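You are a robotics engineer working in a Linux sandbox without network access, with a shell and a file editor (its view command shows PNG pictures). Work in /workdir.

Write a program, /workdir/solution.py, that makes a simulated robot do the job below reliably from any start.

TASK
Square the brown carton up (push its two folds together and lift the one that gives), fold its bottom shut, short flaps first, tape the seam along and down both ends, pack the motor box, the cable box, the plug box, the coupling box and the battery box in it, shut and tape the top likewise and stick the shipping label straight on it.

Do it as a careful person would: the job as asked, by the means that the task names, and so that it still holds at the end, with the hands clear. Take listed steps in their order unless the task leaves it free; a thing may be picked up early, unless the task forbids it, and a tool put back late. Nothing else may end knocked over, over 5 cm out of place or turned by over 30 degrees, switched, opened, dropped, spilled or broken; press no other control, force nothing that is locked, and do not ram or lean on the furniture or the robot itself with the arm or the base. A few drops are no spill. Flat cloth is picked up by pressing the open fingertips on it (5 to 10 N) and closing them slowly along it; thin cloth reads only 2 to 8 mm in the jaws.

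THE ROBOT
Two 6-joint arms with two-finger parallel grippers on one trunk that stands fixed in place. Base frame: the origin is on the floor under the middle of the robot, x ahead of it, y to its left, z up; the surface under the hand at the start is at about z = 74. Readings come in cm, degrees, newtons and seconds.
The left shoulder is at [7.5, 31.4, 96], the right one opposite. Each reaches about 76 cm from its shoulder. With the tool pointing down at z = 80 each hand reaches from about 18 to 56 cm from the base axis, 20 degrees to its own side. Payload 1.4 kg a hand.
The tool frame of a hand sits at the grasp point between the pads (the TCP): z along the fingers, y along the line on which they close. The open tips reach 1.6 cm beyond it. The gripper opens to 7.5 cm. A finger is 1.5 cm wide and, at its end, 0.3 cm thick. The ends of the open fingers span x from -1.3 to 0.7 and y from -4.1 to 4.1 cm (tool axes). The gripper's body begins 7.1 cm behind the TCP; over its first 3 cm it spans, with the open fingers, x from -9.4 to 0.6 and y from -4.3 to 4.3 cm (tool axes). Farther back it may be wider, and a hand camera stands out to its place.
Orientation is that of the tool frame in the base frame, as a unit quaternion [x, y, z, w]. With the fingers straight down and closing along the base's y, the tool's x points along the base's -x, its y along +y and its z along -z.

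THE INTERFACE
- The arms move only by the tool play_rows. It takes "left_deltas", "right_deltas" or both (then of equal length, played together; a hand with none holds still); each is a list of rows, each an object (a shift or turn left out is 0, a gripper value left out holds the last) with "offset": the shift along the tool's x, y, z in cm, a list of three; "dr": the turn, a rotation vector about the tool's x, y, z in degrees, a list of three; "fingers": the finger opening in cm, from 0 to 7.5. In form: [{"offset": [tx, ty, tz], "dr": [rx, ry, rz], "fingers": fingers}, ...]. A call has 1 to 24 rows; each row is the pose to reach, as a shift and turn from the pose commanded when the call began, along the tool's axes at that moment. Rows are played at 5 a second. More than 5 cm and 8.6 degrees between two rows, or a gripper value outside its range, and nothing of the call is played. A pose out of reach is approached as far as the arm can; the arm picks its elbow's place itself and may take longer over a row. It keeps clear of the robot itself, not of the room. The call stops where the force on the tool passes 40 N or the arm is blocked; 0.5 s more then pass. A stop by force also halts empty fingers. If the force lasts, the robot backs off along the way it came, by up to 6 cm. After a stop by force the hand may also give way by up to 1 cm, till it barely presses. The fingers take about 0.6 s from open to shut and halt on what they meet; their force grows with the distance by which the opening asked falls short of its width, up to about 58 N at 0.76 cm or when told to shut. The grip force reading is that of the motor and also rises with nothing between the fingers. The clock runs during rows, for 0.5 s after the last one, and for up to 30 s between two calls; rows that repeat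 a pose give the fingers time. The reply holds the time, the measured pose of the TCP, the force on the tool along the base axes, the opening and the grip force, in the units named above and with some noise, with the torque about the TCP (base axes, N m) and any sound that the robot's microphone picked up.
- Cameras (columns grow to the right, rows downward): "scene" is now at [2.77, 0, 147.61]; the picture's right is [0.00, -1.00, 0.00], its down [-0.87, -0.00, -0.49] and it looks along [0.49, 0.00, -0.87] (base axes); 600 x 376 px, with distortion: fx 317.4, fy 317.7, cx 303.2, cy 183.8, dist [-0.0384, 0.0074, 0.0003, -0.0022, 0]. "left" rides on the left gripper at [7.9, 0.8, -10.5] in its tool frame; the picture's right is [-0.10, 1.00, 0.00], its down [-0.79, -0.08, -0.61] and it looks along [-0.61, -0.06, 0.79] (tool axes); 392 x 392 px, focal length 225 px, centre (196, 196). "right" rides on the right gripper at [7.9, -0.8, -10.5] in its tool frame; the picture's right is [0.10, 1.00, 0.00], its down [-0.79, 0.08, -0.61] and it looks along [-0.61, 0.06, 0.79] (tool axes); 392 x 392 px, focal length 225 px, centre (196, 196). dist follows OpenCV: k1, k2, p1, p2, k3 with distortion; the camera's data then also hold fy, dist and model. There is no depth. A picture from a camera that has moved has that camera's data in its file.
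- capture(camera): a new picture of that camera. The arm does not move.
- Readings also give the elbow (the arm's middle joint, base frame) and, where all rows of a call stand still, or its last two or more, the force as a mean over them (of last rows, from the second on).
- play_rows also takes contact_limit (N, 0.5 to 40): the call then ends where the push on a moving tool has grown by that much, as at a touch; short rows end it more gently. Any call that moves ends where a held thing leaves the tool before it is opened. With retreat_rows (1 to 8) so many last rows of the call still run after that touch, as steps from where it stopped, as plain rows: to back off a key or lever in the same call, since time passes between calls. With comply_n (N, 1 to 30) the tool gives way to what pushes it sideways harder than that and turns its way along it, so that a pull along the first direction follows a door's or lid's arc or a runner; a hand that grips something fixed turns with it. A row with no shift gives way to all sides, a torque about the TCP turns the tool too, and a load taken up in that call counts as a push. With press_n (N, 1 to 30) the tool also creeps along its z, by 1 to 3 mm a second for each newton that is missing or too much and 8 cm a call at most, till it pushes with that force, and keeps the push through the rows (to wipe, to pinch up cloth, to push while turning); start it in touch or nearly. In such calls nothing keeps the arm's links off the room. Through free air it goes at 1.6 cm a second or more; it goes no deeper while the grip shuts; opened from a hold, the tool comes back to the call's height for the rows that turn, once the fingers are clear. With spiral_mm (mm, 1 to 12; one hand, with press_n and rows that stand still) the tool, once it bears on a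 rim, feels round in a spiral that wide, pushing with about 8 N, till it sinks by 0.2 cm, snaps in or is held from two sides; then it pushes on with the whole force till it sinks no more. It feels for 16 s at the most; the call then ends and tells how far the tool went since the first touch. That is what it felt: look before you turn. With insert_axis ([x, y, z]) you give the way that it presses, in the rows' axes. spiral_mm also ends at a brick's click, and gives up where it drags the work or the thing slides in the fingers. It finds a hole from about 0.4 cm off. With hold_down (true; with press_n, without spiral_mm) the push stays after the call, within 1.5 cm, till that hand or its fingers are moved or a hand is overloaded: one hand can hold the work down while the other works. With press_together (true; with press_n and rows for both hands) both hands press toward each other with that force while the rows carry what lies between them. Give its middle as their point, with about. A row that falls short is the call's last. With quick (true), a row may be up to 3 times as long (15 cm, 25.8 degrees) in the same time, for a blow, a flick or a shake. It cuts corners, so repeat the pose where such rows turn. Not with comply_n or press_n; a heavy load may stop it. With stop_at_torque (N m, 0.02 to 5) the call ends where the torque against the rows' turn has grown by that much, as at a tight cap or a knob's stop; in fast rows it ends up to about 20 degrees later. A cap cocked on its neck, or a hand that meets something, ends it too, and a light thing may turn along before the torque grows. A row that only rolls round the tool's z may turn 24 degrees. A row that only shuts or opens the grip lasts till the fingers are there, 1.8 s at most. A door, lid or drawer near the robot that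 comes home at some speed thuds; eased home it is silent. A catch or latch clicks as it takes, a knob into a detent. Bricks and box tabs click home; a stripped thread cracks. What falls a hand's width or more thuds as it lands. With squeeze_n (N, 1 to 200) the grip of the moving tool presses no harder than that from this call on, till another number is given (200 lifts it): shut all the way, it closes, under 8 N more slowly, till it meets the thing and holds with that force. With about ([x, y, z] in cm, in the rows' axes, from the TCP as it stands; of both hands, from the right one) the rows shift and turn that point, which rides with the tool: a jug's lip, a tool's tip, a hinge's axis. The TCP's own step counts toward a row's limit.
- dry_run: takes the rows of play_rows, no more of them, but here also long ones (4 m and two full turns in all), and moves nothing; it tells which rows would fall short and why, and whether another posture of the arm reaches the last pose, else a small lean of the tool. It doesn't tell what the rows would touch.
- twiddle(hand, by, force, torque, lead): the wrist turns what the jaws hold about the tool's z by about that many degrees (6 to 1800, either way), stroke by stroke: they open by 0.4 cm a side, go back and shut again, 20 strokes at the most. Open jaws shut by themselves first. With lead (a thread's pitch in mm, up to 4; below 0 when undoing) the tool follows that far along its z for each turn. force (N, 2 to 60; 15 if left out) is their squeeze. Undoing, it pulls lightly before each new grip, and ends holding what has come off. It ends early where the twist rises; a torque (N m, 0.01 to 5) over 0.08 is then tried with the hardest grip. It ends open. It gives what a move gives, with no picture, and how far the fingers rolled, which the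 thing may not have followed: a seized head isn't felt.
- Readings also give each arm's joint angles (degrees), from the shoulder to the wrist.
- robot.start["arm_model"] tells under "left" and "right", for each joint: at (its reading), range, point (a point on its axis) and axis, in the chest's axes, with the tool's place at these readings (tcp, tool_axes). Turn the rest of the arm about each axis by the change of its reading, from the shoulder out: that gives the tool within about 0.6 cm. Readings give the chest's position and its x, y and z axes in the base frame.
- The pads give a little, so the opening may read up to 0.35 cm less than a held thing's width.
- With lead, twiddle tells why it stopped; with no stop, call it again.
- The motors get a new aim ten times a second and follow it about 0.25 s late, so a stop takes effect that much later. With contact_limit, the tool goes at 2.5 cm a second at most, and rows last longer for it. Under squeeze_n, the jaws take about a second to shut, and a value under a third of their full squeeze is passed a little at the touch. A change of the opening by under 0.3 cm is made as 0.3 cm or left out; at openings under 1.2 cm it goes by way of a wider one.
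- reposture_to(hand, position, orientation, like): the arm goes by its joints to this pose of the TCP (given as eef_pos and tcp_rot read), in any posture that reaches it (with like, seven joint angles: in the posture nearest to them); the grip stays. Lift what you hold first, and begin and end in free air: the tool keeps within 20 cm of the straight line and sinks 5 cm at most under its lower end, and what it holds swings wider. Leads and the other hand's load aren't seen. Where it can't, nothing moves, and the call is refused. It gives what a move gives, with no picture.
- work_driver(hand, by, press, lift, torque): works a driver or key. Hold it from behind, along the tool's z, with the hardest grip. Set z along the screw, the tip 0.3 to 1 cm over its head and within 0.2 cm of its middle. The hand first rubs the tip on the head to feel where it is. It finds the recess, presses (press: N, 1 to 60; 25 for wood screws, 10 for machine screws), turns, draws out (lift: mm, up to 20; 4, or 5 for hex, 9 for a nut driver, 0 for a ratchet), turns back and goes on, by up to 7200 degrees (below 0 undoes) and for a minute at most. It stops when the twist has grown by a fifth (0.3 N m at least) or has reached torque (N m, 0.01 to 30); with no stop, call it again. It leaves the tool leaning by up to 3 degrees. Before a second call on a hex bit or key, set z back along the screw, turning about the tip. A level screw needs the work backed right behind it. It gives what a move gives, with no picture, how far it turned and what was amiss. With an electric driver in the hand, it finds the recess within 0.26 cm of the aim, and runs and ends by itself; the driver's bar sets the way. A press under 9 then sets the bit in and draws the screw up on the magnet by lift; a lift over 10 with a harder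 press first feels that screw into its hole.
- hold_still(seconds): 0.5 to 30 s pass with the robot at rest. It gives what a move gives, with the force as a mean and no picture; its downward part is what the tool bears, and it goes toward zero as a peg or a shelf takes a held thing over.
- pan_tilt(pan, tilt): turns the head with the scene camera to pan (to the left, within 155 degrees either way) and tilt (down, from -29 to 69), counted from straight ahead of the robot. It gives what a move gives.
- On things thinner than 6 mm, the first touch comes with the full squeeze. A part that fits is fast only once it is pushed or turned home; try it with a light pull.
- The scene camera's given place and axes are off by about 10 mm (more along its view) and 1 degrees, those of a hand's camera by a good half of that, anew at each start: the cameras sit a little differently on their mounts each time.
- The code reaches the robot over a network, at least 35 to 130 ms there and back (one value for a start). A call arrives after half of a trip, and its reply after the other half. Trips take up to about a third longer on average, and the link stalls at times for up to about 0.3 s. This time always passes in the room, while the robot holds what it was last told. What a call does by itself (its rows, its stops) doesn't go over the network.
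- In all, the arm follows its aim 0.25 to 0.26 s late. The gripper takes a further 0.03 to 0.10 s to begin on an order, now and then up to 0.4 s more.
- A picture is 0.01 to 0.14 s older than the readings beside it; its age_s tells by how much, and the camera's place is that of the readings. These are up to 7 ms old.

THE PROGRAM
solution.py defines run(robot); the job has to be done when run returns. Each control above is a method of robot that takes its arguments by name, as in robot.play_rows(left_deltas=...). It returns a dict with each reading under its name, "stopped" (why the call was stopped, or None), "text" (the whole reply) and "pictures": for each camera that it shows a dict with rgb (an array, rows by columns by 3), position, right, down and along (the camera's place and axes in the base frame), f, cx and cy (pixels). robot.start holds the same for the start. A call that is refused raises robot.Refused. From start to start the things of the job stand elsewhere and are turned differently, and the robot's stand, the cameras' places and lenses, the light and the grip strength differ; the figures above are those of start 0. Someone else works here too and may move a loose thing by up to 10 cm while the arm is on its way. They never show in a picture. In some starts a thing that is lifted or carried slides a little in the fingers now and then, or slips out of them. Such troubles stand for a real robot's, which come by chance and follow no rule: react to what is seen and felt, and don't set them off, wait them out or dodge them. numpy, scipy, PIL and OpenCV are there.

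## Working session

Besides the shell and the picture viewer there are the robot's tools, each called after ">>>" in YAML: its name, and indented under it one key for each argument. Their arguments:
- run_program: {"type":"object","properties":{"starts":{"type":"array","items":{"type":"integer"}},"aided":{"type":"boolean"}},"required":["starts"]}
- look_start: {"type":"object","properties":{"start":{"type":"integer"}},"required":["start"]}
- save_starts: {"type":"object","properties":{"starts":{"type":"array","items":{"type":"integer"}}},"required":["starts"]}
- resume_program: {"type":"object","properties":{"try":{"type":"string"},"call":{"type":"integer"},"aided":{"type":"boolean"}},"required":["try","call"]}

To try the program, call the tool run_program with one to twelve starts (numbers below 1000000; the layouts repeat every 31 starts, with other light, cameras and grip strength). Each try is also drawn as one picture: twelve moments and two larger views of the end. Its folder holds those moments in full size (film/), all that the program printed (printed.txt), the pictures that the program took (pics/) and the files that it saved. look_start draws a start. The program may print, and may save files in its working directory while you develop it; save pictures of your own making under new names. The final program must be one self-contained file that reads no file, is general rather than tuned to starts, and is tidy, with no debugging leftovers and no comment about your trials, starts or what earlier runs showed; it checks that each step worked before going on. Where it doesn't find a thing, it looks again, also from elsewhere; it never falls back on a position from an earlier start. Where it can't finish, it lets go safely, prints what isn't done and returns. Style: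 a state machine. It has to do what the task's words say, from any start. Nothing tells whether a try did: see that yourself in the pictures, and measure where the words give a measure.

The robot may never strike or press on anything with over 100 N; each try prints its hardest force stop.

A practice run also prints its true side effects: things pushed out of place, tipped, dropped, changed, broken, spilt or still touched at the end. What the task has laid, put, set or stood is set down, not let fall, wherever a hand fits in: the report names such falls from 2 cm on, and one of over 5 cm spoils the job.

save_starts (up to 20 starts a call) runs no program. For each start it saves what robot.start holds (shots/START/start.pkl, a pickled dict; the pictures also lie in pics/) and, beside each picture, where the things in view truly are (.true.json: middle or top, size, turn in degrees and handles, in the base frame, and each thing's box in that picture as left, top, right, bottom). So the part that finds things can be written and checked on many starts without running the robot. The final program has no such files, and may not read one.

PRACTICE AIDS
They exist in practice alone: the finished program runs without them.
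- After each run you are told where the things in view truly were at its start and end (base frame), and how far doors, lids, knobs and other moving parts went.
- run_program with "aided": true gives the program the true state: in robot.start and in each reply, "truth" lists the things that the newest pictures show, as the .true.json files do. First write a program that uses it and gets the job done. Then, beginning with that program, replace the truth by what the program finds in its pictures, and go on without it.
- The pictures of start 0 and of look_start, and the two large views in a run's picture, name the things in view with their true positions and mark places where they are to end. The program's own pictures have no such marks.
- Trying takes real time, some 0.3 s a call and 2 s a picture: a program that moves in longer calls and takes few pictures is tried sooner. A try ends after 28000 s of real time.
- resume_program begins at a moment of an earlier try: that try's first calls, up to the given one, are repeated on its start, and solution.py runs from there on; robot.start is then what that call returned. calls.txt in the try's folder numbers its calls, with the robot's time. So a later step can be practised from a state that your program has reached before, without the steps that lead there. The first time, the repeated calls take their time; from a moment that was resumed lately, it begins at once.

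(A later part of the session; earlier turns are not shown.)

>>> run_program:
  starts: [38,42,34]
  aided: true

```text
start 38: the program ran to its end; ended at 683 s after 380 calls; force stops 0; side effects: none; picture: runs/088_start38/film.png
truly, at the start (base frame, cm): brown carton middle [49.9, 11.3, 74.2], turned -105.0 degrees; motor box middle [30.9, 48.3, 76.1], turned 88.0 degrees; brown carton inside top [45.6, 12.5, 82.8], turned -105.0 degrees; cable box middle [42.6, 48.2, 75.8], turned -124.0 degrees; plug box middle [70.8, 36.2, 75.6], turned 92.0 degrees; coupling box middle [72.4, 18.5, 76.0], turned 102.0 degrees; battery box middle [64.1, 27.1, 75.3], turned 130.0 degrees; shipping label middle [71.2, -26.2, 81.5], turned -102.0 degrees; brown carton back bottom flap middle [36.5, -2.7, 75.2], turned to 0.0 degrees (shut 90.0, open 0.0); brown carton back wall middle [45.6, -5.1, 75.2], turned to 178.0 degrees (shut 90.0, open 0.0); brown carton front bottom flap middle [40.8, 13.7, 74.2], turned to 0.0 degrees (shut 90.0, open 0.0); brown carton left bottom flap middle [42.1, 17.0, 74.9], turned to 0.0 degrees (shut 90.0, open 0.0); brown carton back top flap middle [54.6, -7.5, 75.2], turned to 0.0 degrees (shut 90.0, open 0.0); brown carton left wall middle [50.8, 14.7, 74.9], turned to 2.0 degrees (shut 90.0, open 0.0); brown carton front top flap middle [59.0, 9.0, 74.2], turned to 0.0 degrees (shut 90.0, open 0.0); brown carton left top flap middle [59.5, 12.5, 74.9], turned to 0.0 degrees (shut 90.0, open 0.0)
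truly, at the end (base frame, cm): brown carton middle [38.0, -8.8, 87.6], turned -34.0 degrees; motor box middle [30.9, 48.3, 76.1], turned 88.0 degrees; cable box middle [42.6, 48.2, 75.8], turned -124.0 degrees; plug box middle [57.8, 35.7, 75.6], turned 92.0 degrees; coupling box middle [50.8, 63.3, 76.0], turned 127.0 degrees; battery box middle [55.6, 47.1, 75.3], turned 110.0 degrees; shipping label middle [71.2, -26.2, 81.5], turned -102.0 degrees; red tape gun middle [35.3, -47.0, 76.9], turned 31.0 degrees
truly, parts that move: brown carton back bottom flap turns from 90 (shut) to 0 (open) degrees: 0 at the start, 0 to 90.4 on the way, 53.5 at the end; brown carton back wall turns from 90 (shut) to 0 (open) degrees: 178 at the start, 45 to 178 on the way, 92.3 at the end; brown carton front bottom flap turns from 90 (shut) to 0 (open) degrees: 0 at the start, 0 to 90.3 on the way, 53.3 at the end; brown carton left bottom flap turns from 90 (shut) to 0 (open) degrees: 0 at the start, 0 to 154.1 on the way, 90.8 at the end; brown carton back top flap turns from 90 (shut) to 0 (open) degrees: 0 at the start, -0.9 to 3.3 on the way, 2 at the end; brown carton left wall turns from 90 (shut) to 0 (open) degrees: 2 at the start, 2 to 135 on the way, 87.8 at the end; brown carton front top flap turns from 90 (shut) to 0 (open) degrees: 0 at the start, 0 to 2.4 on the way, 0.4 at the end; brown carton left top flap turns from 90 (shut) to 0 (open) degrees: 0 at the start, 0 to 0 on the way, 0 at the end
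1/2 survey; Could not find the things: the cable is not to be seen.
90/149 survey; 151/256 stage_gun; 176/292 clear; 195/318 clear; 218/355 clear; 231/376 clear; 234/381 square; Could not square the carton up: its corners stand at 10 degrees.
256/423 square; 270/456 turn_over; 283/483 bottom_short; 295/510 bottom_long; 331/580 tape_bottom; Could not tape the bottom: the tape does not hold the whole seam.
380/683 tape_bottom;

start 42: the program ran to its end; ended at 1366 s after 725 calls; force stops 0; side effects: none; picture: runs/088_start42/film.png
truly, at the start (base frame, cm): brown carton middle [49.0, 3.5, 74.2], turned -90.0 degrees; motor box middle [43.1, 30.8, 76.1], turned 78.0 degrees; brown carton inside top [44.5, 3.5, 82.8], turned -90.0 degrees; cable box middle [73.9, 13.3, 75.8], turned -131.0 degrees; plug box middle [59.4, 20.9, 75.6], turned -10.0 degrees; coupling box middle [56.0, 30.2, 76.0], turned -1.0 degrees; battery box middle [65.2, 37.6, 75.3], turned -89.0 degrees; shipping label middle [74.5, -38.0, 81.5], turned -90.0 degrees; brown carton back bottom flap middle [39.6, -13.5, 75.2], turned to 0.0 degrees (shut 90.0, open 0.0); brown carton front bottom flap middle [39.6, 3.5, 74.2], turned to 0.0 degrees (shut 90.0, open 0.0); brown carton left bottom flap middle [40.0, 7.0, 74.9], turned to 0.0 degrees (shut 90.0, open 0.0); brown carton back wall middle [49.0, -13.5, 75.2], turned to 178.0 degrees (shut 90.0, open 0.0); brown carton left wall middle [49.0, 7.0, 74.9], turned to 2.0 degrees (shut 90.0, open 0.0); brown carton back top flap middle [58.4, -13.5, 75.2], turned to 0.0 degrees (shut 90.0, open 0.0); brown carton front top flap middle [58.4, 3.5, 74.2], turned to 0.0 degrees (shut 90.0, open 0.0); brown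 carton left top flap middle [58.0, 7.0, 74.9], turned to 0.0 degrees (shut 90.0, open 0.0)
truly, at the end (base frame, cm): brown carton middle [52.8, -6.0, 79.2], turned -157.0 degrees; shipping label middle [51.0, -0.8, 84.5], turned -66.0 degrees; red tape gun middle [50.5, -40.5, 76.9], turned 10.0 degrees
truly, parts that move: brown carton back bottom flap turns from 90 (shut) to 0 (open) degrees: 0 at the start, -1.5 to 90.3 on the way, 90 at the end; brown carton front bottom flap turns from 90 (shut) to 0 (open) degrees: 0 at the start, -1.5 to 90.4 on the way, 90 at the end; brown carton left bottom flap turns from 90 (shut) to 0 (open) degrees: 0 at the start, 0 to 158.9 on the way, 89.7 at the end; brown carton back wall turns from 90 (shut) to 0 (open) degrees: 178 at the start, 45 to 178 on the way, 92.3 at the end; brown carton left wall turns from 90 (shut) to 0 (open) degrees: 2 at the start, 2 to 135 on the way, 87.7 at the end; brown carton back top flap turns from 90 (shut) to 0 (open) degrees: 0 at the start, -1.7 to 90.3 on the way, 90.1 at the end; brown carton front top flap turns from 90 (shut) to 0 (open) degrees: 0 at the start, -0.1 to 90.3 on the way, 90.2 at the end; brown carton left top flap turns from 90 (shut) to 0 (open) degrees: 0 at the start, 0 to 127.2 on the way, 89.9 at the end
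1/2 survey; 61/115 stage_gun; 87/151 clear; 111/186 clear; 134/222 clear; 160/258 clear; 172/281 clear; 198/323 clear; 201/328 square; 216/364 turn_over; 233/396 bottom_short; 245/424 bottom_long; 282/499 tape_bottom; 350/636 turn_upright; 366/675 pack; 393/720 pack; 419/764 pack; 444/808 pack; 476/857 pack; 503/902 top_short; 517/935 top_long; 543/991 tape_top; Could not tape the top: the tape does not hold the whole seam.
602/1110 tape_top; 660/1231 label; 703/1334 return_gun; The carton is packed, taped and labelled.

start 34: the program ran to its end; ended at 609 s after 348 calls; force stops 0; side effects: pk carton back bottom is still touched; pk gun is still touched; picture: runs/088_start34/film.png
truly, at the start (base frame, cm): brown carton middle [42.8, 0.9, 74.2], turned -64.0 degrees; motor box middle [40.8, 30.3, 76.1], turned -101.0 degrees; brown carton inside top [38.8, -1.0, 82.8], turned -64.0 degrees; cable box middle [62.9, 32.6, 75.8], turned -74.0 degrees; plug box middle [30.2, 24.2, 75.6], turned -97.0 degrees; coupling box middle [72.7, -1.3, 76.0], turned 117.0 degrees; battery box middle [64.2, 14.8, 75.3], turned -124.0 degrees; brown carton front bottom flap middle [34.3, -3.2, 74.2], turned to 0.0 degrees (shut 90.0, open 0.0); brown carton back bottom flap middle [41.8, -18.5, 75.2], turned to 0.0 degrees (shut 90.0, open 0.0); brown carton left bottom flap middle [33.2, 0.1, 74.9], turned to 0.0 degrees (shut 90.0, open 0.0); brown carton back wall middle [50.2, -14.4, 75.2], turned to 178.0 degrees (shut 90.0, open 0.0); brown carton left wall middle [41.2, 4.1, 74.9], turned to 2.0 degrees (shut 90.0, open 0.0); brown carton front top flap middle [51.2, 5.0, 74.2], turned to 0.0 degrees (shut 90.0, open 0.0); brown carton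 left top flap middle [49.3, 8.0, 74.9], turned to 0.0 degrees (shut 90.0, open 0.0); brown carton back top flap middle [58.7, -10.2, 75.2], turned to 0.0 degrees (shut 90.0, open 0.0); red tape gun middle [45.5, -42.9, 76.9], turned 5.0 degrees
truly, at the end (base frame, cm): brown carton middle [38.1, -7.0, 87.6], turned -32.0 degrees; motor box middle [35.3, 35.4, 76.1], turned -170.0 degrees; brown carton inside top [42.7, 0.3, 92.1], turned -32.0 degrees; cable box middle [58.9, 32.3, 75.8], turned -74.0 degrees; plug box middle [37.5, 46.8, 75.6], turned 29.0 degrees; coupling box middle [48.2, 28.5, 76.0], turned -120.0 degrees; battery box middle [54.9, 44.3, 75.3], turned -73.0 degrees; shipping label middle [73.6, -37.1, 81.5], turned -55.0 degrees; brown carton back bottom flap middle [45.6, 3.7, 92.7], turned to 90.3 degrees (shut 90.0, open 0.0); brown carton front bottom flap middle [40.4, -3.3, 92.7], turned to 90.3 degrees (shut 90.0, open 0.0); brown carton right bottom flap middle [49.7, -3.9, 92.2], turned to 91.6 degrees (shut 90.0, open 0.0); red tape gun middle [21.0, 15.1, 104.7], turned -21.0 degrees; brown carton back wall middle [47.9, 7.3, 87.6], turned to 92.2 degrees (shut 90.0, open 0.0); brown carton left bottom flap middle [36.3, 4.3, 91.8], turned to 97.2 degrees (shut 90.0, open 0.0); brown carton left wall middle [32.7, 6.7, 87.6], turned to 87.8 degrees (shut 90.0, open 0.0); brown carton back top flap middle [47.9, 7.3, 78.3], turned to 0.8 degrees (shut 90.0, open 0.0)
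truly, parts that move: brown carton front bottom flap turns from 90 (shut) to 0 (open) degrees: 0 at the start, -5.1 to 90.4 on the way, 90.3 at the end; brown carton back bottom flap turns from 90 (shut) to 0 (open) degrees: 0 at the start, -7.6 to 90.3 on the way, 90.3 at the end; brown carton left bottom flap turns from 90 (shut) to 0 (open) degrees: 0 at the start, 0 to 163.8 on the way, 97.2 at the end; brown carton back wall turns from 90 (shut) to 0 (open) degrees: 178 at the start, 45 to 178 on the way, 92.2 at the end; brown carton left wall turns from 90 (shut) to 0 (open) degrees: 2 at the start, 2 to 135 on the way, 87.8 at the end; brown carton front top flap turns from 90 (shut) to 0 (open) degrees: 0 at the start, -0.3 to 2.1 on the way, 0.9 at the end; brown carton left top flap turns from 90 (shut) to 0 (open) degrees: 0 at the start, 0 to 0.4 on the way, 0.3 at the end; brown carton back top flap turns from 90 (shut) to 0 (open) degrees: 0 at the start, 0 to 2.3 on the way, 0.8 at the end
1/2 survey; 60/101 stage_gun; 83/132 clear; 106/166 clear; 130/199 clear; 150/230 clear; 161/248 clear; 175/273 clear; 189/298 clear; 213/336 clear; 216/342 square; 234/379 turn_over; 248/408 bottom_short; 260/435 bottom_long; 300/512 tape_bottom;    !! call 339 short {'right': (array([ 90.,   7.,   0., 112., -18., 129., -27.]), array([ 18.3,  17.5, 108.2]))}
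Could not tape the bottom: a move was cut short (right hand out of reach, approached as far as the arm can: row 14 (row 14: the arm would meet the other arm; short by 0.4 cm and 1.0 degrees)).
   !! call 340 short {'right': (array([ 90.,   7.,   0., 112., -17., 128., -26.]), array([ 18.2,  17.5, 108.1]))}
   !! call 341 short {'right': (array([ 90.,   7.,   0., 112., -17., 128., -26.]), array([ 18.2,  17.5, 108.1]))}
   !! call 342 short {'right': (array([ 90.,   7.,   0., 112., -17., 128., -26.]), array([ 18.2,  17.5, 108.1]))}
343/592 tape_bottom;    !! call 344 short {'right': (array([ 90.,   6.,   0., 111., -17., 129., -26.]), array([ 18.3,  17.4, 109. ]))}
Could not tape the bottom: a move was cut short (right hand out of reach, approached as far as the arm can: row 1 (row 1: the arm would meet the other arm; short by 0.7 cm and 2.0 degrees)).
   !! call 345 short {'right': (array([ 90.,   6.,   0., 111., -17., 129., -26.]), array([ 18.3,  17.4, 109.2]))}
   !! call 346 short {'right': (array([ 90.,   6.,   0., 111., -17., 129., -26.]), array([ 18.3,  17.4, 109.2]))}
   !! call 347 short {'right': (array([ 90.,   6.,   0., 111., -17., 129., -26.]), array([ 18.3,  17.4, 109.2]))}
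348/609 tape_bottom;
```

```bash
cd /workdir; ls; ls runs | tail -12; wc -l new/*.py; cat build.sh; cat lg.sh
```

```text
__pycache__
an1.py
build.sh
calibdata.pkl
dr.sh
dry.py
ed.py
exp
lastpics.py
layouts.pkl
layouts.py
lg.sh
mk.sh
mock.py
montage.py
mv.py
mv2.py
new
nt.py
pics
plot.py
runs
s10.py
s11.py
s12.py
s13.py
s14.py
s15.py
s16.py
s17.py
s18.py
s19.py
s2.py
s20.py
s21.py
s22.py
s23.py
s24.py
s25.py
s26.py
s27.py
s28.py
s29.py
s3.py
s30.py
s31.py
s32.py
s33.py
s34.py
s35.py
s36.py
s37.py
s38.py
s39.py
s4.py
s40.py
s41.py
s42.py
s43.py
s5.py
s6.py
s7.py
s8.py
s9.py
search1.py
shots
sight.py
solution.py
src
start0
tools.py
view
080_start33
080_start35
081_start31
082_start31
083_start31
084_start33
085_start32
086_start32
087_start32
088_start34
088_start38
088_start42
   151 new/bench.py
   129 new/dev.py
   195 new/eyes.py
   645 new/job.py
   199 new/kin.py
    79 new/model.py
   250 new/rig.py
   125 new/room.py
   177 new/see.py
  1950 total
#!/bin/bash
# ./build.sh [dev [STOP_STATE [MAXFAIL [extra.py]]]]
cd /workdir; cat new/{kin,room,see,model,rig,eyes,bench,job}.py > solution.py
if [ "$1" = dev ]; then echo "STOP = '$2'; MAXFAIL = ${3:-2}" >> solution.py; cat new/dev.py $4 >> solution.py; fi
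python3 -m py_compile solution.py && wc -l solution.py
#!/bin/bash
# lg.sh RUN [from-pattern]
grep -v "^   [0-9]*s \(moto\|cabl\|plug\|coup\|batt\|labe\|gun\)" runs/$1*/log.txt | sed -n "/${2:-.}/,\$p" | cut -c1-${3:-190}
```

```bash
cd /workdir; cat new/job.py
```

```text
def flap_path(C, flap, keys, angles, force, along=0):
    """Poses and pushes that fold a flap through these angles.

    keys give, for some angles, the fingertips' distance from the hinge and their heading, lean and roll."""
    out, distance, hinge = FLAPS[flap]
    poses, pushes = [], []
    for angle in angles:
        r, heading, lean, roll = (np.interp(angle, [key[0] for key in keys], column) for column in np.array(keys).T[1:])
        face = out * cos(angle) + Z * sin(angle)
        p = out * distance + Z * hinge + r * (Z * cos(angle) - out * sin(angle)) + 0.25 * face + along * X
        poses.append(C @ tip(p, aim(heading, lean, roll)))
        pushes.append(-C[:3, :3] @ face * force * np.clip(angle / 20 + 0.15, 0, 1))
    return poses, pushes


def box_grip(size, lean, offset, heading=0):
    """The tool's pose in a box's frame."""
    depth = min(0.7 + 0.02 * lean, size[2] - 2.1)
    return pose(turn(Z, heading) @ vec(offset, 0, size[2] / 2 - depth), aim(heading, lean))


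def box_grips(size, leans):
    """The grips that fit a box, each with its width."""
    return [(box_grip(size, lean, offset, 90 * k), size[1 - k % 2]) for k in range(4) if size[1 - k % 2] < 6.1
            for lean in leans for offset in {0, -max(size[k % 2] / 2 - 2.5, 0)}]


def gun_grip(lean, along, depth, heading):
    """The tool's pose in the gun's frame, on the handle, with the fingers leaning toward the nose."""
    R = turn(Y, -lean) @ aim(heading, 0)
    return pose(vec(along, HANDLE[1], 0) + R[:, 2] * depth, R)


class Job:
    """The state machine. A state is a method that does one step, checks it and gives the next state."""
    STATES = {"survey": "find the things", "stage_gun": "lay the tape gun ready", "clear": "make room for the carton",
              "square": "square the carton up", "turn_over": "stand the carton bottom up",
              "bottom_short": "fold the bottom's short flaps", "bottom_long": "fold the bottom's long flaps", "tape_bottom": "tape the bottom",
              "turn_upright": "turn the carton upright", "pack": "pack the boxes",
              "top_short": "fold the top's short flaps", "top_long": "fold the top's long flaps", "tape_top": "tape the top",
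              "label": "stick the label on", "return_gun": "put the tape gun back"}
    TRIES = 5

    # Where the carton is worked on (x, y, yaw): across the robot's front, or so that the right arm can tape it, or label it.
    ACROSS, HOME, LABELLING = (42, 0, -90), (43, 0, -33), (48, 3, 25)
    CARRYING_GRIP, TAPING_GRIP = gun_grip(0, -6.5, 0.6, 0), gun_grip(15, -5.3, 1.2, 180)

    # Corner angle, push, share of the shift, right tip below its fold, left tip up its wall, and the hands' leans.
    SQUARING = [(9, 10, 0, 0, 0, 28, 0), (9, 22, 0, 0, 0, 28, 0), (20, 10, 0, 0, 0, 28, 0), (32, 6, 0, 0, 0, 28, 0), (45, 4, 0, 0.5, 0, 28, 0),
                (60, 3, 0, 1.5, 0, 28, 0), (75, 3, 0, 2.5, 0, 28, 0), (80, 2, 0, 2.5, 1.5, 30, 0), (90, 2, 1, 2.5, 2, 36, 0),
                (105, 3, 1, 3, 4, 52, 10), (120, 3, 1, 3, 5, 62, 20), (137, 6, 1, 3, 6, 68, 25), (120, 1, 1, 3, 5, 62, 20), (100, 0, 1, 3, 5, 62, 10)]

    # A box's place in the carton (x, y), its tilt toward the middle as it goes in, and the lean and offset of its grip.
    SLOTS = {"motor": (-3.6, 4.9, 17, 8, 4.1), "cable": (-4.7, -4.4, 15, 4, 3.6), "plug": (7.3, 5.1, 20, 33, -1.3),
             "coupling": (3.7, -3.5, 13, 20, 0), "battery": (8.4, -4.3, 20, 39, -0.7)}

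    def __init__(self, robot):
        self.bench = Bench(robot)
        self.rig, self.eyes, self.room = self.bench.rig, self.bench.eyes, self.bench.room
        self.gun_home = self.gun_ready = None
        self.packed = []
        self.state, self.failures = "survey", collections.Counter()

    def run(self):
        while self.state != "done":
            self.step()
            if self.failures[self.state] >= self.TRIES:
                names = list(self.STATES)
                print("Not done:", "; ".join(self.STATES[name] for name in names[names.index(self.state):]))
                return
        print("The carton is packed, taped and labelled.")

    def step(self):
        try:
            self.state = getattr(self, self.state)()
        except Trouble as trouble:
            print("Could not %s: %s." % (self.STATES[self.state], trouble))
            self.failures[self.state] += 1
            for _ in range(3):
                with contextlib.suppress(Trouble):
                    self.bench.let_go()
                    break

    # Making ready

    def survey(self):
        bench, room = self.bench, self.room
        room.things["unknown"] = [block(pose((60, 0, TABLE + 4)), (90, 130, 8)), block(pose((80, 0, TABLE + 16)), (28, 130, 32))]
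        self.rig.park()
        bench.note_carton(self.eyes.calibrate(), "lying")
        room.things["board"] = self.eyes.surroundings(self.eyes.capture("scene"))
        bench.look("gun", "label", *BOXES)
        del room.things["unknown"]
        return "stage_gun"

    def site(self):
        """Balls that cover the room which the carton and the hands need until the carton stands."""
        F = flat(*self.bench.carton[:3])
        balls = [[(*apply(F, (x, y, 2)), 2.5) for x in np.linspace(-13, 13, 8) for y in np.linspace(-29, 14, 13)], [(*self.HOME[:2], TABLE, 19)]]
        for h, poses in self.squaring()[0].items():
            centres, radii = self.room.balls(h, np.array([self.rig.solve(h, T) for T in poses]), 0)
            balls += [np.column_stack([row, radii + 0.7]) for row in centres]
        return np.vstack(balls)

    def elbow_room(self, name, T, site):
        """The gap from a thing at T to the site, and its least gap to another thing or the table's edge."""
        blocks = self.bench.blocks(name, T)
        points = corners(blocks[:1] if name == "gun" else blocks)[0]
        balls = GUN_BALLS if name == "gun" else box_balls(self.eyes.size[name])
        others = leeway(placed(T, balls), self.room.blocks(("table", "trunk", "carton", name)))
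        return leeway(site, blocks), min(others, min(map(self.eyes.inside_table, points)) + 2)

    def stage_gun(self):
        """Turn the gun so that the right hand can take it as it must for taping."""
        bench = self.bench
        bench.look("gun", "carton")
        site = self.site()

        def merit(G):
            free, apart = self.elbow_room("gun", G, site)
            if min(free, apart) < 0:
                return min(free, apart) - 200
            poses = [back(G @ grip, way) for grip in (self.CARRYING_GRIP, self.TAPING_GRIP) for way in (0, 7)]
            return self.rig.rate("right", poses, 5.5, ["gun"]) + 3 * min(free, 2) + 3 * min(apart, 4)
        self.gun_ready = max((flat(x, y, yaw, GUN_HEIGHT) for x in range(28, 53, 3) for y in range(-55, -30, 3) for yaw in range(35, 80, 10)), key=merit)
        bench.pick("right", "gun", self.CARRYING_GRIP, 2.1, 200)
        if self.gun_home is None:
            self.gun_home = bench.hold[3]
        bench.put(self.gun_ready)
        bench.look("gun")
        if np.any(np.array(gap(bench.place["gun"], self.gun_ready)) > (3, 12)):
            raise Trouble("the gun does not lie as it was put")
        return "clear"

    def clear(self):
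        """Move the boxes that lie where the carton is made, or that it would cut off from the left arm."""
        bench = self.bench
        bench.look("carton")
        site = self.site()
        needed = [name for name in BOXES if self.elbow_room(name, bench.place[name], site)[0] < 0]
        far = [name for name in BOXES if self.distance(name) > 55 or bench.place[name][1, 3] < 22]
        if self.rearrange({*needed, *far}, BOXES, site):
            self.failures["clear"] += 0.2
            return "clear"
        if needed:
            raise Trouble("the %s box cannot be got at" % needed[0])
        return "square"

    def distance(self, name):
        return np.linalg.norm((self.bench.place[name][:3, 3] - self.rig.arm["left"].base)[:2])

    def rearrange(self, astray, loose, site):
        """Move one of the boxes astray, or a loose one that lies in the hand's lane to them. Tells whether there was a way to."""
        place, lanes, drawings = self.bench.place, {}, {}
        for name in sorted(astray, key=self.distance):
            grips = self.grips(name, [name]) or self.grips(name, BOXES)
            if grips:
                lanes[name] = self.lane([back(place[name] @ grips[0][0], way) for way in (0, 3.5, 7)], 7.5)
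            elif drawing := self.drawing(name):
                path, route = drawings[name] = drawing
                lanes[name] = np.vstack([self.lane(path, 0)] + [placed(B, box_balls(self.eyes.size[name]), 1.2) for B in route[1:]])
        for name in sorted(loose, key=self.distance):
            others = [lane for other, lane in lanes.items() if other != name]
            if name in astray or any(self.elbow_room(name, place[name], lane)[0] < 0 for lane in others):
                if self.restage(name, np.vstack([site] + others)):
                    return True
        for name, (path, route) in drawings.items():
            if leeway(lanes[name], self.room.blocks(("table", "trunk", "carton", name))) > -0.9:
                self.draw_in(name, path, route[-1])
                return True
        return any(self.restage(name, site) for name in sorted(astray, key=self.distance))

    def lane(self, path, opening):
        centres, radii = self.room.balls("left", np.array([self.rig.solve("left", T) for T in path]), opening)
        return np.vstack([np.column_stack([row, radii + 1]) for row in centres])

    def packing_grip(self, name, B):
        """How well a box at B can be taken as it must be for its slot when its turn comes, and its frame the better way round."""
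        size, gone = self.eyes.size[name], list(BOXES)[:list(BOXES).index(name) + 1]
        grip = box_grip(size, *self.SLOTS[name][3:])
        frames = [B @ flat(0, 0, yaw, 0) for yaw in (0, 180)]
        rates = [self.rig.rate("left", [F @ grip, back(F @ grip, 7)], min(size[1] + 3.3, 7.5), gone) for F in frames]
        return max(rates), frames[int(np.argmax(rates))], grip

    def rate_grip(self, B, grip, width, skip):
        T = B @ grip
        return self.rig.rate("left", [T, back(T, 7), up(back(T, 2), 3)], min(width + 3.3, 7.5), skip)

    def spare_reach(self, name, B):
        return max(self.rig.arm["left"].ik(B @ grip)[1] for grip, _ in box_grips(self.eyes.size[name], (15, 30, 40)))

    def grips(self, name, skip):
        """The grips with which a box can be taken where it lies, each with its width, the best first."""
        grips = box_grips(self.eyes.size[name], (-30, -15, 0, 15, 30, 40, 45))
        rated = [(self.rate_grip(self.bench.place[name], *grip, skip), grip) for grip in grips]
        return [grip for rate, grip in sorted(rated, key=lambda r: 2 * np.linalg.norm(r[1][0][:2, 3]) - r[0]) if rate > 5]

    def restage(self, name, site):
        """Set a box down where it is out of the way and can be taken for packing. Tells whether there was a way to."""
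        bench, base = self.bench, self.rig.arm["left"].base
        grips, spots = self.grips(name, [name])[:6], []
        for r, angle, yaw in itertools.product(range(21, 55, 3), range(-8, 66, 6), range(-60, 91, 30)) if grips else ():
            S = box_pose((*(base + turn(Z, angle) @ (r * X))[:2], angle + yaw), self.eyes.size[name])
            free, apart = self.elbow_room(name, S, site)
            if free > 1.2 and apart > 1.5 and S[1, 3] > 24:
                rate = self.packing_grip(name, S)[0]
                spots.append((min(rate, 20) / 3 + min(apart, 5) + 0.5 * min(free, 3) - abs(yaw) / 45 - gap(bench.place[name], S)[0] / 25, rate, S))
        for _, rate, S in sorted(spots, key=lambda spot: -spot[0]):
            for (grip, width), yaw in itertools.product(grips, (0, 180)) if rate > 8 else ():
                if self.rate_grip(S @ flat(0, 0, yaw, 0), grip, width, [name]) > 8:
                    bench.pick("left", name, grip, width, 35)
                    bench.regauge((3, 25))
                    bench.put(S @ flat(0, 0, yaw, 0))
                    return True
        return False

    def route(self, name, veer, steps):
        """The poses of a box that is drawn toward the left arm, veering for the first steps, till it can be gripped or meets the carton."""
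        route, points = [self.bench.place[name]], box_balls(self.eyes.size[name])[:, :3]
        least = min(distances(apply(route[0], points), self.room.things["carton"]).min() - 0.1, 1.3)
        while len(route) < 3 or len(route) < 14 and self.spare_reach(name, route[-1]) < 16:
            heading = bearing(route[-1][:3, 3] - self.rig.arm["left"].base) + veer * (len(route) <= steps)
            B = pose(turn(Z, heading) @ X * -2) @ route[-1]
            if distances(apply(B, points), self.room.things["carton"]).min() < least:
                break
            route.append(B)
        return route

    def drawing(self, name):
        """How a finger hooked over its far edge draws a box nearer: the hand's poses and the box's."""
        rig, size = self.rig, self.eyes.size[name]
        routes = [(self.route(name, veer, steps), veer) for veer, steps in [(0, 0), *itertools.product((-20, -40, -55), (2, 4, 7, 13))]]
        route, veer = max(routes, key=lambda r: min(self.spare_reach(name, r[0][-1]), 16) - len(r[0]) + r[1] / 30)
        B = route[0]

        def hook(off, aside, lean, roll):
            heading = bearing(B[:3, 3] - rig.arm["left"].base) + off
            d = turn(Z, heading) @ X
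            start, run = aside * np.cross(Z, d) @ B[:3, :2], d @ B[:3, :2]
            edge = ((vec(*size[:2]) / 2 - start * np.sign(run)) / (np.abs(run) + 1e-6)).min()
            p = aside * np.cross(Z, d) + d * (edge + 0.7) + Z * (size[2] / 2 - 0.7 * cos(lean) / sin(lean))
            points = [B[:3, 3] + 3 * Z - d, B[:3, 3] + Z] + [T[:3, 3] for T in route] + [route[-1][:3, 3] + 4 * Z]
            path = [tip(p + point, aim(heading, lean, roll)) for point in points]
            rates = [min(rig.rate("left", path, 0, skip), 14) for skip in (BOXES, [name])]
            return rates[0] > 2, rates[0] + 0.3 * rates[1] - 2 * abs(aside) - lean / 5 - abs(off - veer / 2) / 10, path
        hands = [(45, 0), *itertools.product((55, 62, 68), (90, -90))]
        fit, _, path = max((hook(off, aside, *hand) for off in (0, -15, 15, -30) for aside in (0, -1, 1, -1.8, 1.8) for hand in hands),
                           key=lambda hook: hook[:2])
        return (path, route) if fit and len(route) > 1 else None

    def draw_in(self, name, path, goal):
        bench, rig = self.bench, self.rig
        before = bench.place[name]
        rig.reach({"left": path[0]}, {"left": 0})
        bench.confirm("left", name)
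        path = [bench.place[name] @ inv(before) @ T for T in path]
        rig.follow({"left": path[1:2]})
        rig.settle("left")
        rig.follow({"left": path[2:]}, step=1, push={"left": [-3 * Z] * (len(path) - 3) + [NONE]})
< truncated lines 262-362 >
... top * t, *start[1:]) for t in (0, 0.5, 1)]
        self.clamp(*self.clamping(half, rise + [(p, *stop[1:]) for p in [vec(*arc[0][:2], top[2]), *arc, stop[0]]]))

    def move_carton(self, place):
        """Bring the standing carton to its place, held by its long or its short walls as the arms can, and give its frame."""
        bench = self.bench

        def plan(C, E, half, line, share):
            frames = [C] + [up(blend(C, E, t), 0.4) for t in np.linspace(0, 1, 5)] + [E]
            clamping = self.clamping(half, [(apply(F, 2 * Z), F[:3, :3] @ line, 0) for F in frames])
            return clamping[0] + 30 * share * (clamping[0] > 0), clamping, E
        for _ in range(5):
            C, D = bench.look("carton"), standing(place, bench.stance)
            if np.all(np.array(gap(C, D)) < (1.5, 5)):
                return C
            _, clamping, E = max((plan(C, blend(C, D, share), *hold, share) for share in (1, 0.75, 0.5) for hold in ((8.9, Y), (12.3, -X))), key=first)
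            self.clamp(*clamping)
            bench.note_carton((*E[:2, 3], bearing(E[:3, 0]), *bench.carton[3:]))
        raise Trouble("the carton does not come to its place")

    def turn_over(self):
        bench = self.bench
        C = bench.look("carton")
        self.swing(12.4, (apply(C, -2.9 * Z), C[:3, 0], 0), (vec(*self.ACROSS[:2], MIDDLE["bottom up"] + 2.9), Y, 0), 8.7, 0)
        bench.note_carton((*self.ACROSS, 95, *OPEN), "bottom up")
        bench.look("carton")
        return "bottom_short"

    def fold(self, C, work, angles, force):
        """Lead flaps through these angles; work gives each hand's flap, its keys and the place along it."""
        paths = {h: flap_path(C, flap, keys, angles, force, along) for h, (flap, keys, along) in work.items()}
        self.rig.follow({h: path[0] for h, path in paths.items()}, step=1.1 if force else 2, push={h: path[1] for h, path in paths.items()})

    def before_flaps(self, C, work):
        """Bring the fingers to the outside of standing flaps."""
        goals = {h: pose(3 * C[:3, :3] @ FLAPS[flap][0]) @ flap_path(C, flap, keys, [-3], 0, along)[0][0] for h, (flap, keys, along) in work.items()}
        self.bench.approach(goals, dict.fromkeys(work, 0))

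    def check_folded(self, work, most=2.5):
        for h, (flap, _, _) in work.items():
            if np.linalg.norm(self.rig.lag(h)) > most:
                raise Trouble("the %s flap does not give" % flap)

    def crease(self, C, work, angle, force, rest):
        """Fold two flaps that face each other to this angle, hold them so that the creases set, and let them come back to rest."""
        self.before_flaps(C, work)
        self.fold(C, work, np.linspace(-3, angle, 12), force)
        self.check_folded(work)
        self.rig.wait(4)
        self.leave_flaps(C, work, angle, rest)

    def leave_flaps(self, C, work, angle, rest):
        self.fold(C, work, np.linspace(angle, rest - 25, 5), 0)
        self.rig.follow({h: [up(back(self.rig.aimed(h), 3), 1.5)] for h in work})
        self.bench.note_flaps(**{flap: rest for flap, _, _ in work.values()})

    def bottom_short(self):
        """The fingers begin with their backs, which grip: between their slippery ends the carton would fold up again."""
        C = self.move_carton(self.ACROSS)
        keys = np.array([(0, 7.3, 36, 50, -41), (20, 7.3, 48, 36, -23), (40, 7, 67, 26, 0), (95, 5.5, 0, 33, 0), (150, 5.5, 0, 15, 0)])
        self.crease(C, {"left": ("near", keys, 0), "right": ("far", keys * (1, 1, -1, 1, -1) + (0, 0, 180, 0, 0), 0)}, 154, 3, 92)
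        return "bottom_long"

    def bottom_long(self):
        C = self.move_carton(self.HOME)
        work = {h: (h, [(0, 7, heading, 60, 0), (90, 7, heading, 42, 0)], 0) for h, heading in (("left", -50), ("right", 90))}
        self.crease(C, work, 92, 5, 54)
        return "tape_bottom"

    def tape(self):
        """Run the gun up the far end, along the seam and down the near end, while the left hand holds the flaps and the carton."""
        bench, rig = self.bench, self.rig
        self.move_carton(self.HOME)
        bench.look("gun")
        bench.pick("right", "gun", self.TAPING_GRIP, 2.1, 200)
        top, drift = up(bench.frame(), LID), np.zeros(3)

        def gun_at(x, z, pitch):
            R = np.column_stack([vec(-cos(pitch), 0, -sin(pitch)), vec(sin(pitch), 0, -cos(pitch)), -Y])
            return top @ pose(vec(x, 0, z) - drift - R @ ROLLER, R) @ bench.hold[2]

        def roll(*keys):
            """A key gives the roller's place along the seam and over the top, the gun's pitch, and the push along and up. Gives the height reached."""
            rig.follow({"right": [gun_at(*key[:3]) for key in keys]}, step=1, deg=3,
                       push={"right": [top[:3, :3] @ vec(key[3], 0, key[4]) for key in keys]})
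            _, aside, height = apply(inv(top) @ rig.now["right"], rig.point["right"])
            drift[1] = np.clip(drift[1] + 0.6 * aside, -1, 1)
            return height

        def left_at(x, y, z, heading, lean):
            return top @ tip((x, y, z), aim(heading, lean))
        bench.approach({"right": gun_at(17, -4, 92), "left": left_at(-7, 0, 8, 0, 35)}, {"left": 7.5})
        bench.regauge((1.5, 10))
        rig.follow({"left": [left_at(-7, 0, z, 0, 35) for z in (4, 0.1, 0)]}, step=1, push={"left": [NONE, -8 * Z, -14 * Z]})
        if rig.lag("left")[2] > 1.5:
            raise Trouble("the flaps do not lie flat")
        bench.note_flaps(**dict(zip(FLAPS, SHUT)))
        roll((15, -5.3, 92, 0, 0))
        rig.settle("right")
        roll((13.6, -5.3, 92, 0, 0), (13.5, -5.3, 92, -7, 0), (13.5, -1.7, 92, -7, 0.7))
        roll((13.5, -1.5, 92, -1.5, 0.7), (13.4, 1.2, 93, -1, 0.7), (12, 1.6, 95, -0.5, 0))
        if abs(roll((11.7, 1.15, 96, -0.5, -7), (8, 1.15, 100, -1, -8), (2, 1.15, 100, -1, -8)) - 1.15) > 1.5:
            raise Trouble("the roller does not run on the seam")
        rig.follow({"left": [left_at(-7, y, z, 0, 35) for y, z in ((0, 0), (0, 5), (14, 7))]}, step=2, fingers={"left": 7.5})
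        roll((-4, 1.15, 120, -1, -8))
        roll((-10.5, 1.15, 148, -1, -7))
        rig.travel({"left": left_at(3, 8, 4, -57, 55)}, {"left": 0})
        rig.follow({"left": [left_at(1, 1, z, -57, 55) for z in (1.5, 0.2, 0)]}, step=1, push={"left": [NONE, NONE, -14 * Z]})
        roll((-11.5, 1.15, 150, -1, -6))
        if not any(roll((-13, 0.8, 150, -0.7 * pull, -3)) < 0.6 for pull in range(1, 7)):
            raise Trouble("the roller does not come over the edge")
        roll((-13.7, -1.2, 150, 0.5, -1), (-13.5, -1.6, 150, 7, -0.5))
        roll((-13.5, -5.1, 150, 8, -0.7))
        roll((-13.5, -5.1, 150, 0, 0), (-17, -5, 143, 0, 0), (-23, -4, 120, 0, 0))
        rig.follow({"left": [left_at(1, 1, 0, -57, 55), left_at(3, 8, 5, -57, 55)]})
        rig.park("left")
        bench.put(self.gun_ready)
        self.check_tape()

    def check_tape(self):
        bench, eyes = self.bench, self.eyes
        top = up(bench.look("carton"), LID)
        if min(bench.carton[4::2]) < 78 or not eyes.taped(eyes.capture("scene"), apply(top, np.outer(range(-10, 11, 2), X)), top[:3, 1]):
            raise Trouble("the tape does not hold the whole seam")
        for hand, end in (("left", "near"), ("right", "far")):
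            out, distance, _ = FLAPS[end]
            points = apply(top, [out * (distance + 0.2) - depth * Z for depth in (1.3, 2.5, 3.7)])
            if not any(eyes.taped(pic, points, top[:3, 1]) for pic in eyes.views(hand, points[1], 3, top[:3, :3] @ out)):
                raise Trouble("there is no tape down the %s end" % end)

    def tape_bottom(self):
        self.tape()
        return "turn_upright"

    def turn_upright(self):
        bench = self.bench
        C = bench.look("carton")
        D = standing(self.HOME, "upright")
        self.swing(8.9, (apply(C, (-2.6, 0, -3.2)), C[:3, 1], 0), (apply(D, (2.6, 0, 3.2)), D[:3, 1], 30), 14.8, 3)
        bench.note_carton((*self.HOME, 90, *OPEN), "upright")
        bench.look("carton")
        return "pack"

    # Packing and closing

    def way_in(self, slot, grip, opening):
        """Poses of the hand, from over the carton down to a slot, that keep it and the box clear of walls and flaps."""
        arm, C = self.rig.arm["left"], self.bench.frame()
        gaps = self.rig.gauge("left", opening)
        moves = list(itertools.product((-1.5, 0, 1.5), (-1.5, 0, 1.5), (-8, -4, 0, 4), (-5, 0, 5)))
        path = [up(slot @ grip, 2.5), up(slot @ grip, 5)]
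        for _ in range(6):
            T = path[-1]
            poses = [pose(T[:3, 3] + C[:3, :3] @ vec(x, y, 2.8), turn(C[:3, 1], pitch) @ turn(C[:3, 0], side) @ T[:3, :3]) for x, y, pitch, side in moves]
            Q, margins = zip(*(arm.ik(T) for T in poses))
            merit = np.minimum(np.minimum(gaps(np.array(Q)).min((1, 2)), np.array(margins) / 6), 2.5) - np.abs(moves) @ (0.03, 0.03, 0.01, 0.01)
            path.append(poses[int(np.argmax(merit))])
        return path[::-1]

    def pack(self):
        """Put the next box in."""
        bench, rig = self.bench, self.rig
        name = next(name for name in BOXES if name not in self.packed)
        C = self.move_carton(self.HOME)
        if name not in bench.seen:
            bench.look(name)
        if np.all(np.abs(apply(inv(C), bench.place[name][:3, 3])[:2]) < (12, 8.5)):
            return self.note_packed(name, bench.place.pop(name))
        rate, bench.place[name], grip = self.packing_grip(name, bench.place[name])
        if rate < 6:
            if not self.rearrange([name], BOXES.keys() - self.packed, np.array([(*self.HOME[:2], TABLE, 21)])):
                raise Trouble("the %s box cannot be got at" % name)
            self.failures["pack"] += 0.2
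            return "pack"
        size, (x, y, tilt, _, _) = self.eyes.size[name], self.SLOTS[name]
        edge = vec(0, -np.sign(y) * size[1] / 2, -size[2] / 2)
        slot = pose((x, y + edge[1], FLOOR), turn(X, tilt * np.sign(y))) @ pose(-edge)
        bench.pick("left", name, grip, size[1], 35)
        bench.approach({"left": self.way_in(C @ slot, grip, size[1])[0]}, {})
        path = self.way_in(C @ slot, bench.regauge((1.2, 9)), size[1])
        try:
            rig.follow({"left": path[:-1]})
            rig.settle("left")
            bench.lower(C @ slot)
        finally:
            rig.follow({"left": [T for T in path[::-1] if T[2, 3] > rig.now["left"][2, 3]] or path[:1]}, step=2)
        return self.note_packed(name, C @ pose((x, y, FLOOR + size[2] / 2)))

    def note_packed(self, name, B):
        self.packed.append(name)
        self.room.things[name] = [block(B, self.eyes.size[name])]
        return "pack" if len(self.packed) < len(BOXES) else "top_short"

    def top_short(self):
        C = self.move_carton(self.HOME)
        work = {"left": ("near", [(0, 6.5, 0, 60, 0), (80, 6, 0, 45, 0), (118, 6, 0, 35, 0)], 0),
                "right": ("far", [(0, 7, 105, 40, 90), (60, 6, 105, 20, 90), (118, 6, 105, 10, 90)], 0)}
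        self.crease(C, work, 116, 3.5, 69)
        return "top_long"

    def top_long(self):
        """The left hand holds both short flaps down, with its fingertips and its camera's housing, till the right flap lies over them."""
        bench, rig = self.bench, self.rig
        C = bench.look("carton")
        right, left = ({h: (h, [(0, 7.5, heading, 65, 0), (90, 7, heading, 45, 0)], along)} for h, heading, along in (("right", 90, 5), ("left", -50, -1)))

        def brace(z, y=3.6):
            return C @ tip((7.8, y, z), aim(0, 49, 5))
        bench.approach({"left": brace(12.7)}, {"left": 0})
        rig.carry("left", point=vec(3, 0, -3))
        rig.follow({"left": [brace(8.7)]}, step=1)
        rig.settle("left")
        rig.follow({"left": [brace(4.7), brace(2.5), brace(2.5)]}, step=1, push={"left": [-3 * Z, -9 * Z, -13 * Z]})
        self.before_flaps(C, right)
        self.fold(C, right, (-3, 8, 20, 35, 48, 60), 7.5)
        self.check_folded(right)
        rig.follow({"left": [brace(3.7), brace(8.7), brace(14.7, 6.6)]})
        rig.carry("left")
        self.fold(C, right, (70, 80, 90), 7)
        rig.press({"right": -12 * Z})
        bench.note_flaps(right=90, far=90, near=90)
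        self.before_flaps(C, left)
        self.fold(C, left, (-3, 8, 20, 35, 50, 65, 80, 91), 7.5)
        self.check_folded(left)
        rig.press(dict.fromkeys(HANDS, -10 * Z))
        rig.wait(3)
        self.leave_flaps(C, {**left, **right}, 91, 52)
        return "tape_top"

    def tape_top(self):
        self.tape()
        return "label"

    def label(self):
        """Draw the label off its feeder by its free end, lay it beside the seam and rub it down."""
        bench, rig = self.bench, self.rig
        self.move_carton(self.LABELLING)
        top = bench.look("carton", "label") @ pose((0, -3.7, LID))

        def grip(heading, roll):
            return tip((-3.9, 0, -0.6), aim(heading, 68, roll))

        def laying(heading, roll):
            return [top @ tip((x, 0, z), aim(heading, 72, roll)) for x, z in ((-3, 9), (-3, 4.5), (-3.6, 2.5), (-3.9, 0.8), (-6, 1), (-9, 1.5), (-9, 4))]

        def taking(*hold):
            return [bench.place["label"] @ pose((-way, 0, 0.8 * rise)) @ grip(*hold) for way, rise in ((5, 1), (0, 0), (2, 2), (8, 8))]

        def rubbing(x, y, z):
            return top @ tip((x, y, z), aim(-90, 42))
        hold = max(itertools.product(range(-20, 25, 5), (-90, 90)),
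                   key=lambda hold: rig.rate("right", taking(*hold) + laying(*hold), 0, ["label", "carton"]) - 0.5 * abs(hold[0]))
        bench.pick("right", "label", grip(*hold), 0, 200, vec(-5, 0, 0.8))
        rig.follow({"right": taking(*hold)[2:]}, step=1)
        rig.carry("right", [(0, 0, z, 4) for z in (4, 8)])
        path = laying(*hold)
        bench.approach({"right": path[0]}, {})
        rig.follow({"right": path[1:4]}, step=0.7)
        rig.carry("right")
        rig.travel({"left": rubbing(4.5, 0, 4)}, {"left": 0})
        rig.follow({"left": [rubbing(4.5, 0, 0.5), rubbing(4.5, 0, 0), rubbing(0.5, 0, 0)]}, step=1, push={"left": [NONE, -6 * Z, -6 * Z]})
        rig.grip("right", 1.2)
        rig.follow({"right": path[4:]}, step=0.8)
        rig.follow({"left": [rubbing(0.5, 0, 0), rubbing(0.5, 0, 3)]})
        rig.park("right")
        for y in (0, -2.6, 2.6):
            for end in (-5, 5):
                rig.follow({"left": [rubbing(0, y, 1.5), rubbing(0, y, 0), rubbing(end, y, 0), rubbing(end, y, 1.5)]}, push={"left": [NONE, -5 * Z, -5 * Z, NONE]})
        bench.look("carton")
        return "return_gun"

    def return_gun(self):
        bench = self.bench
        bench.look("gun")
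        bench.pick("right", "gun", self.CARRYING_GRIP, 2.1, 200)
        bench.put(self.gun_home)
        bench.look("gun")
        if np.any(np.array(gap(bench.place["gun"], self.gun_home)) > (2.5, 15)):
            raise Trouble("the gun does not lie where it was found")
        return "done"


def run(robot):
    Job(robot).run()
```

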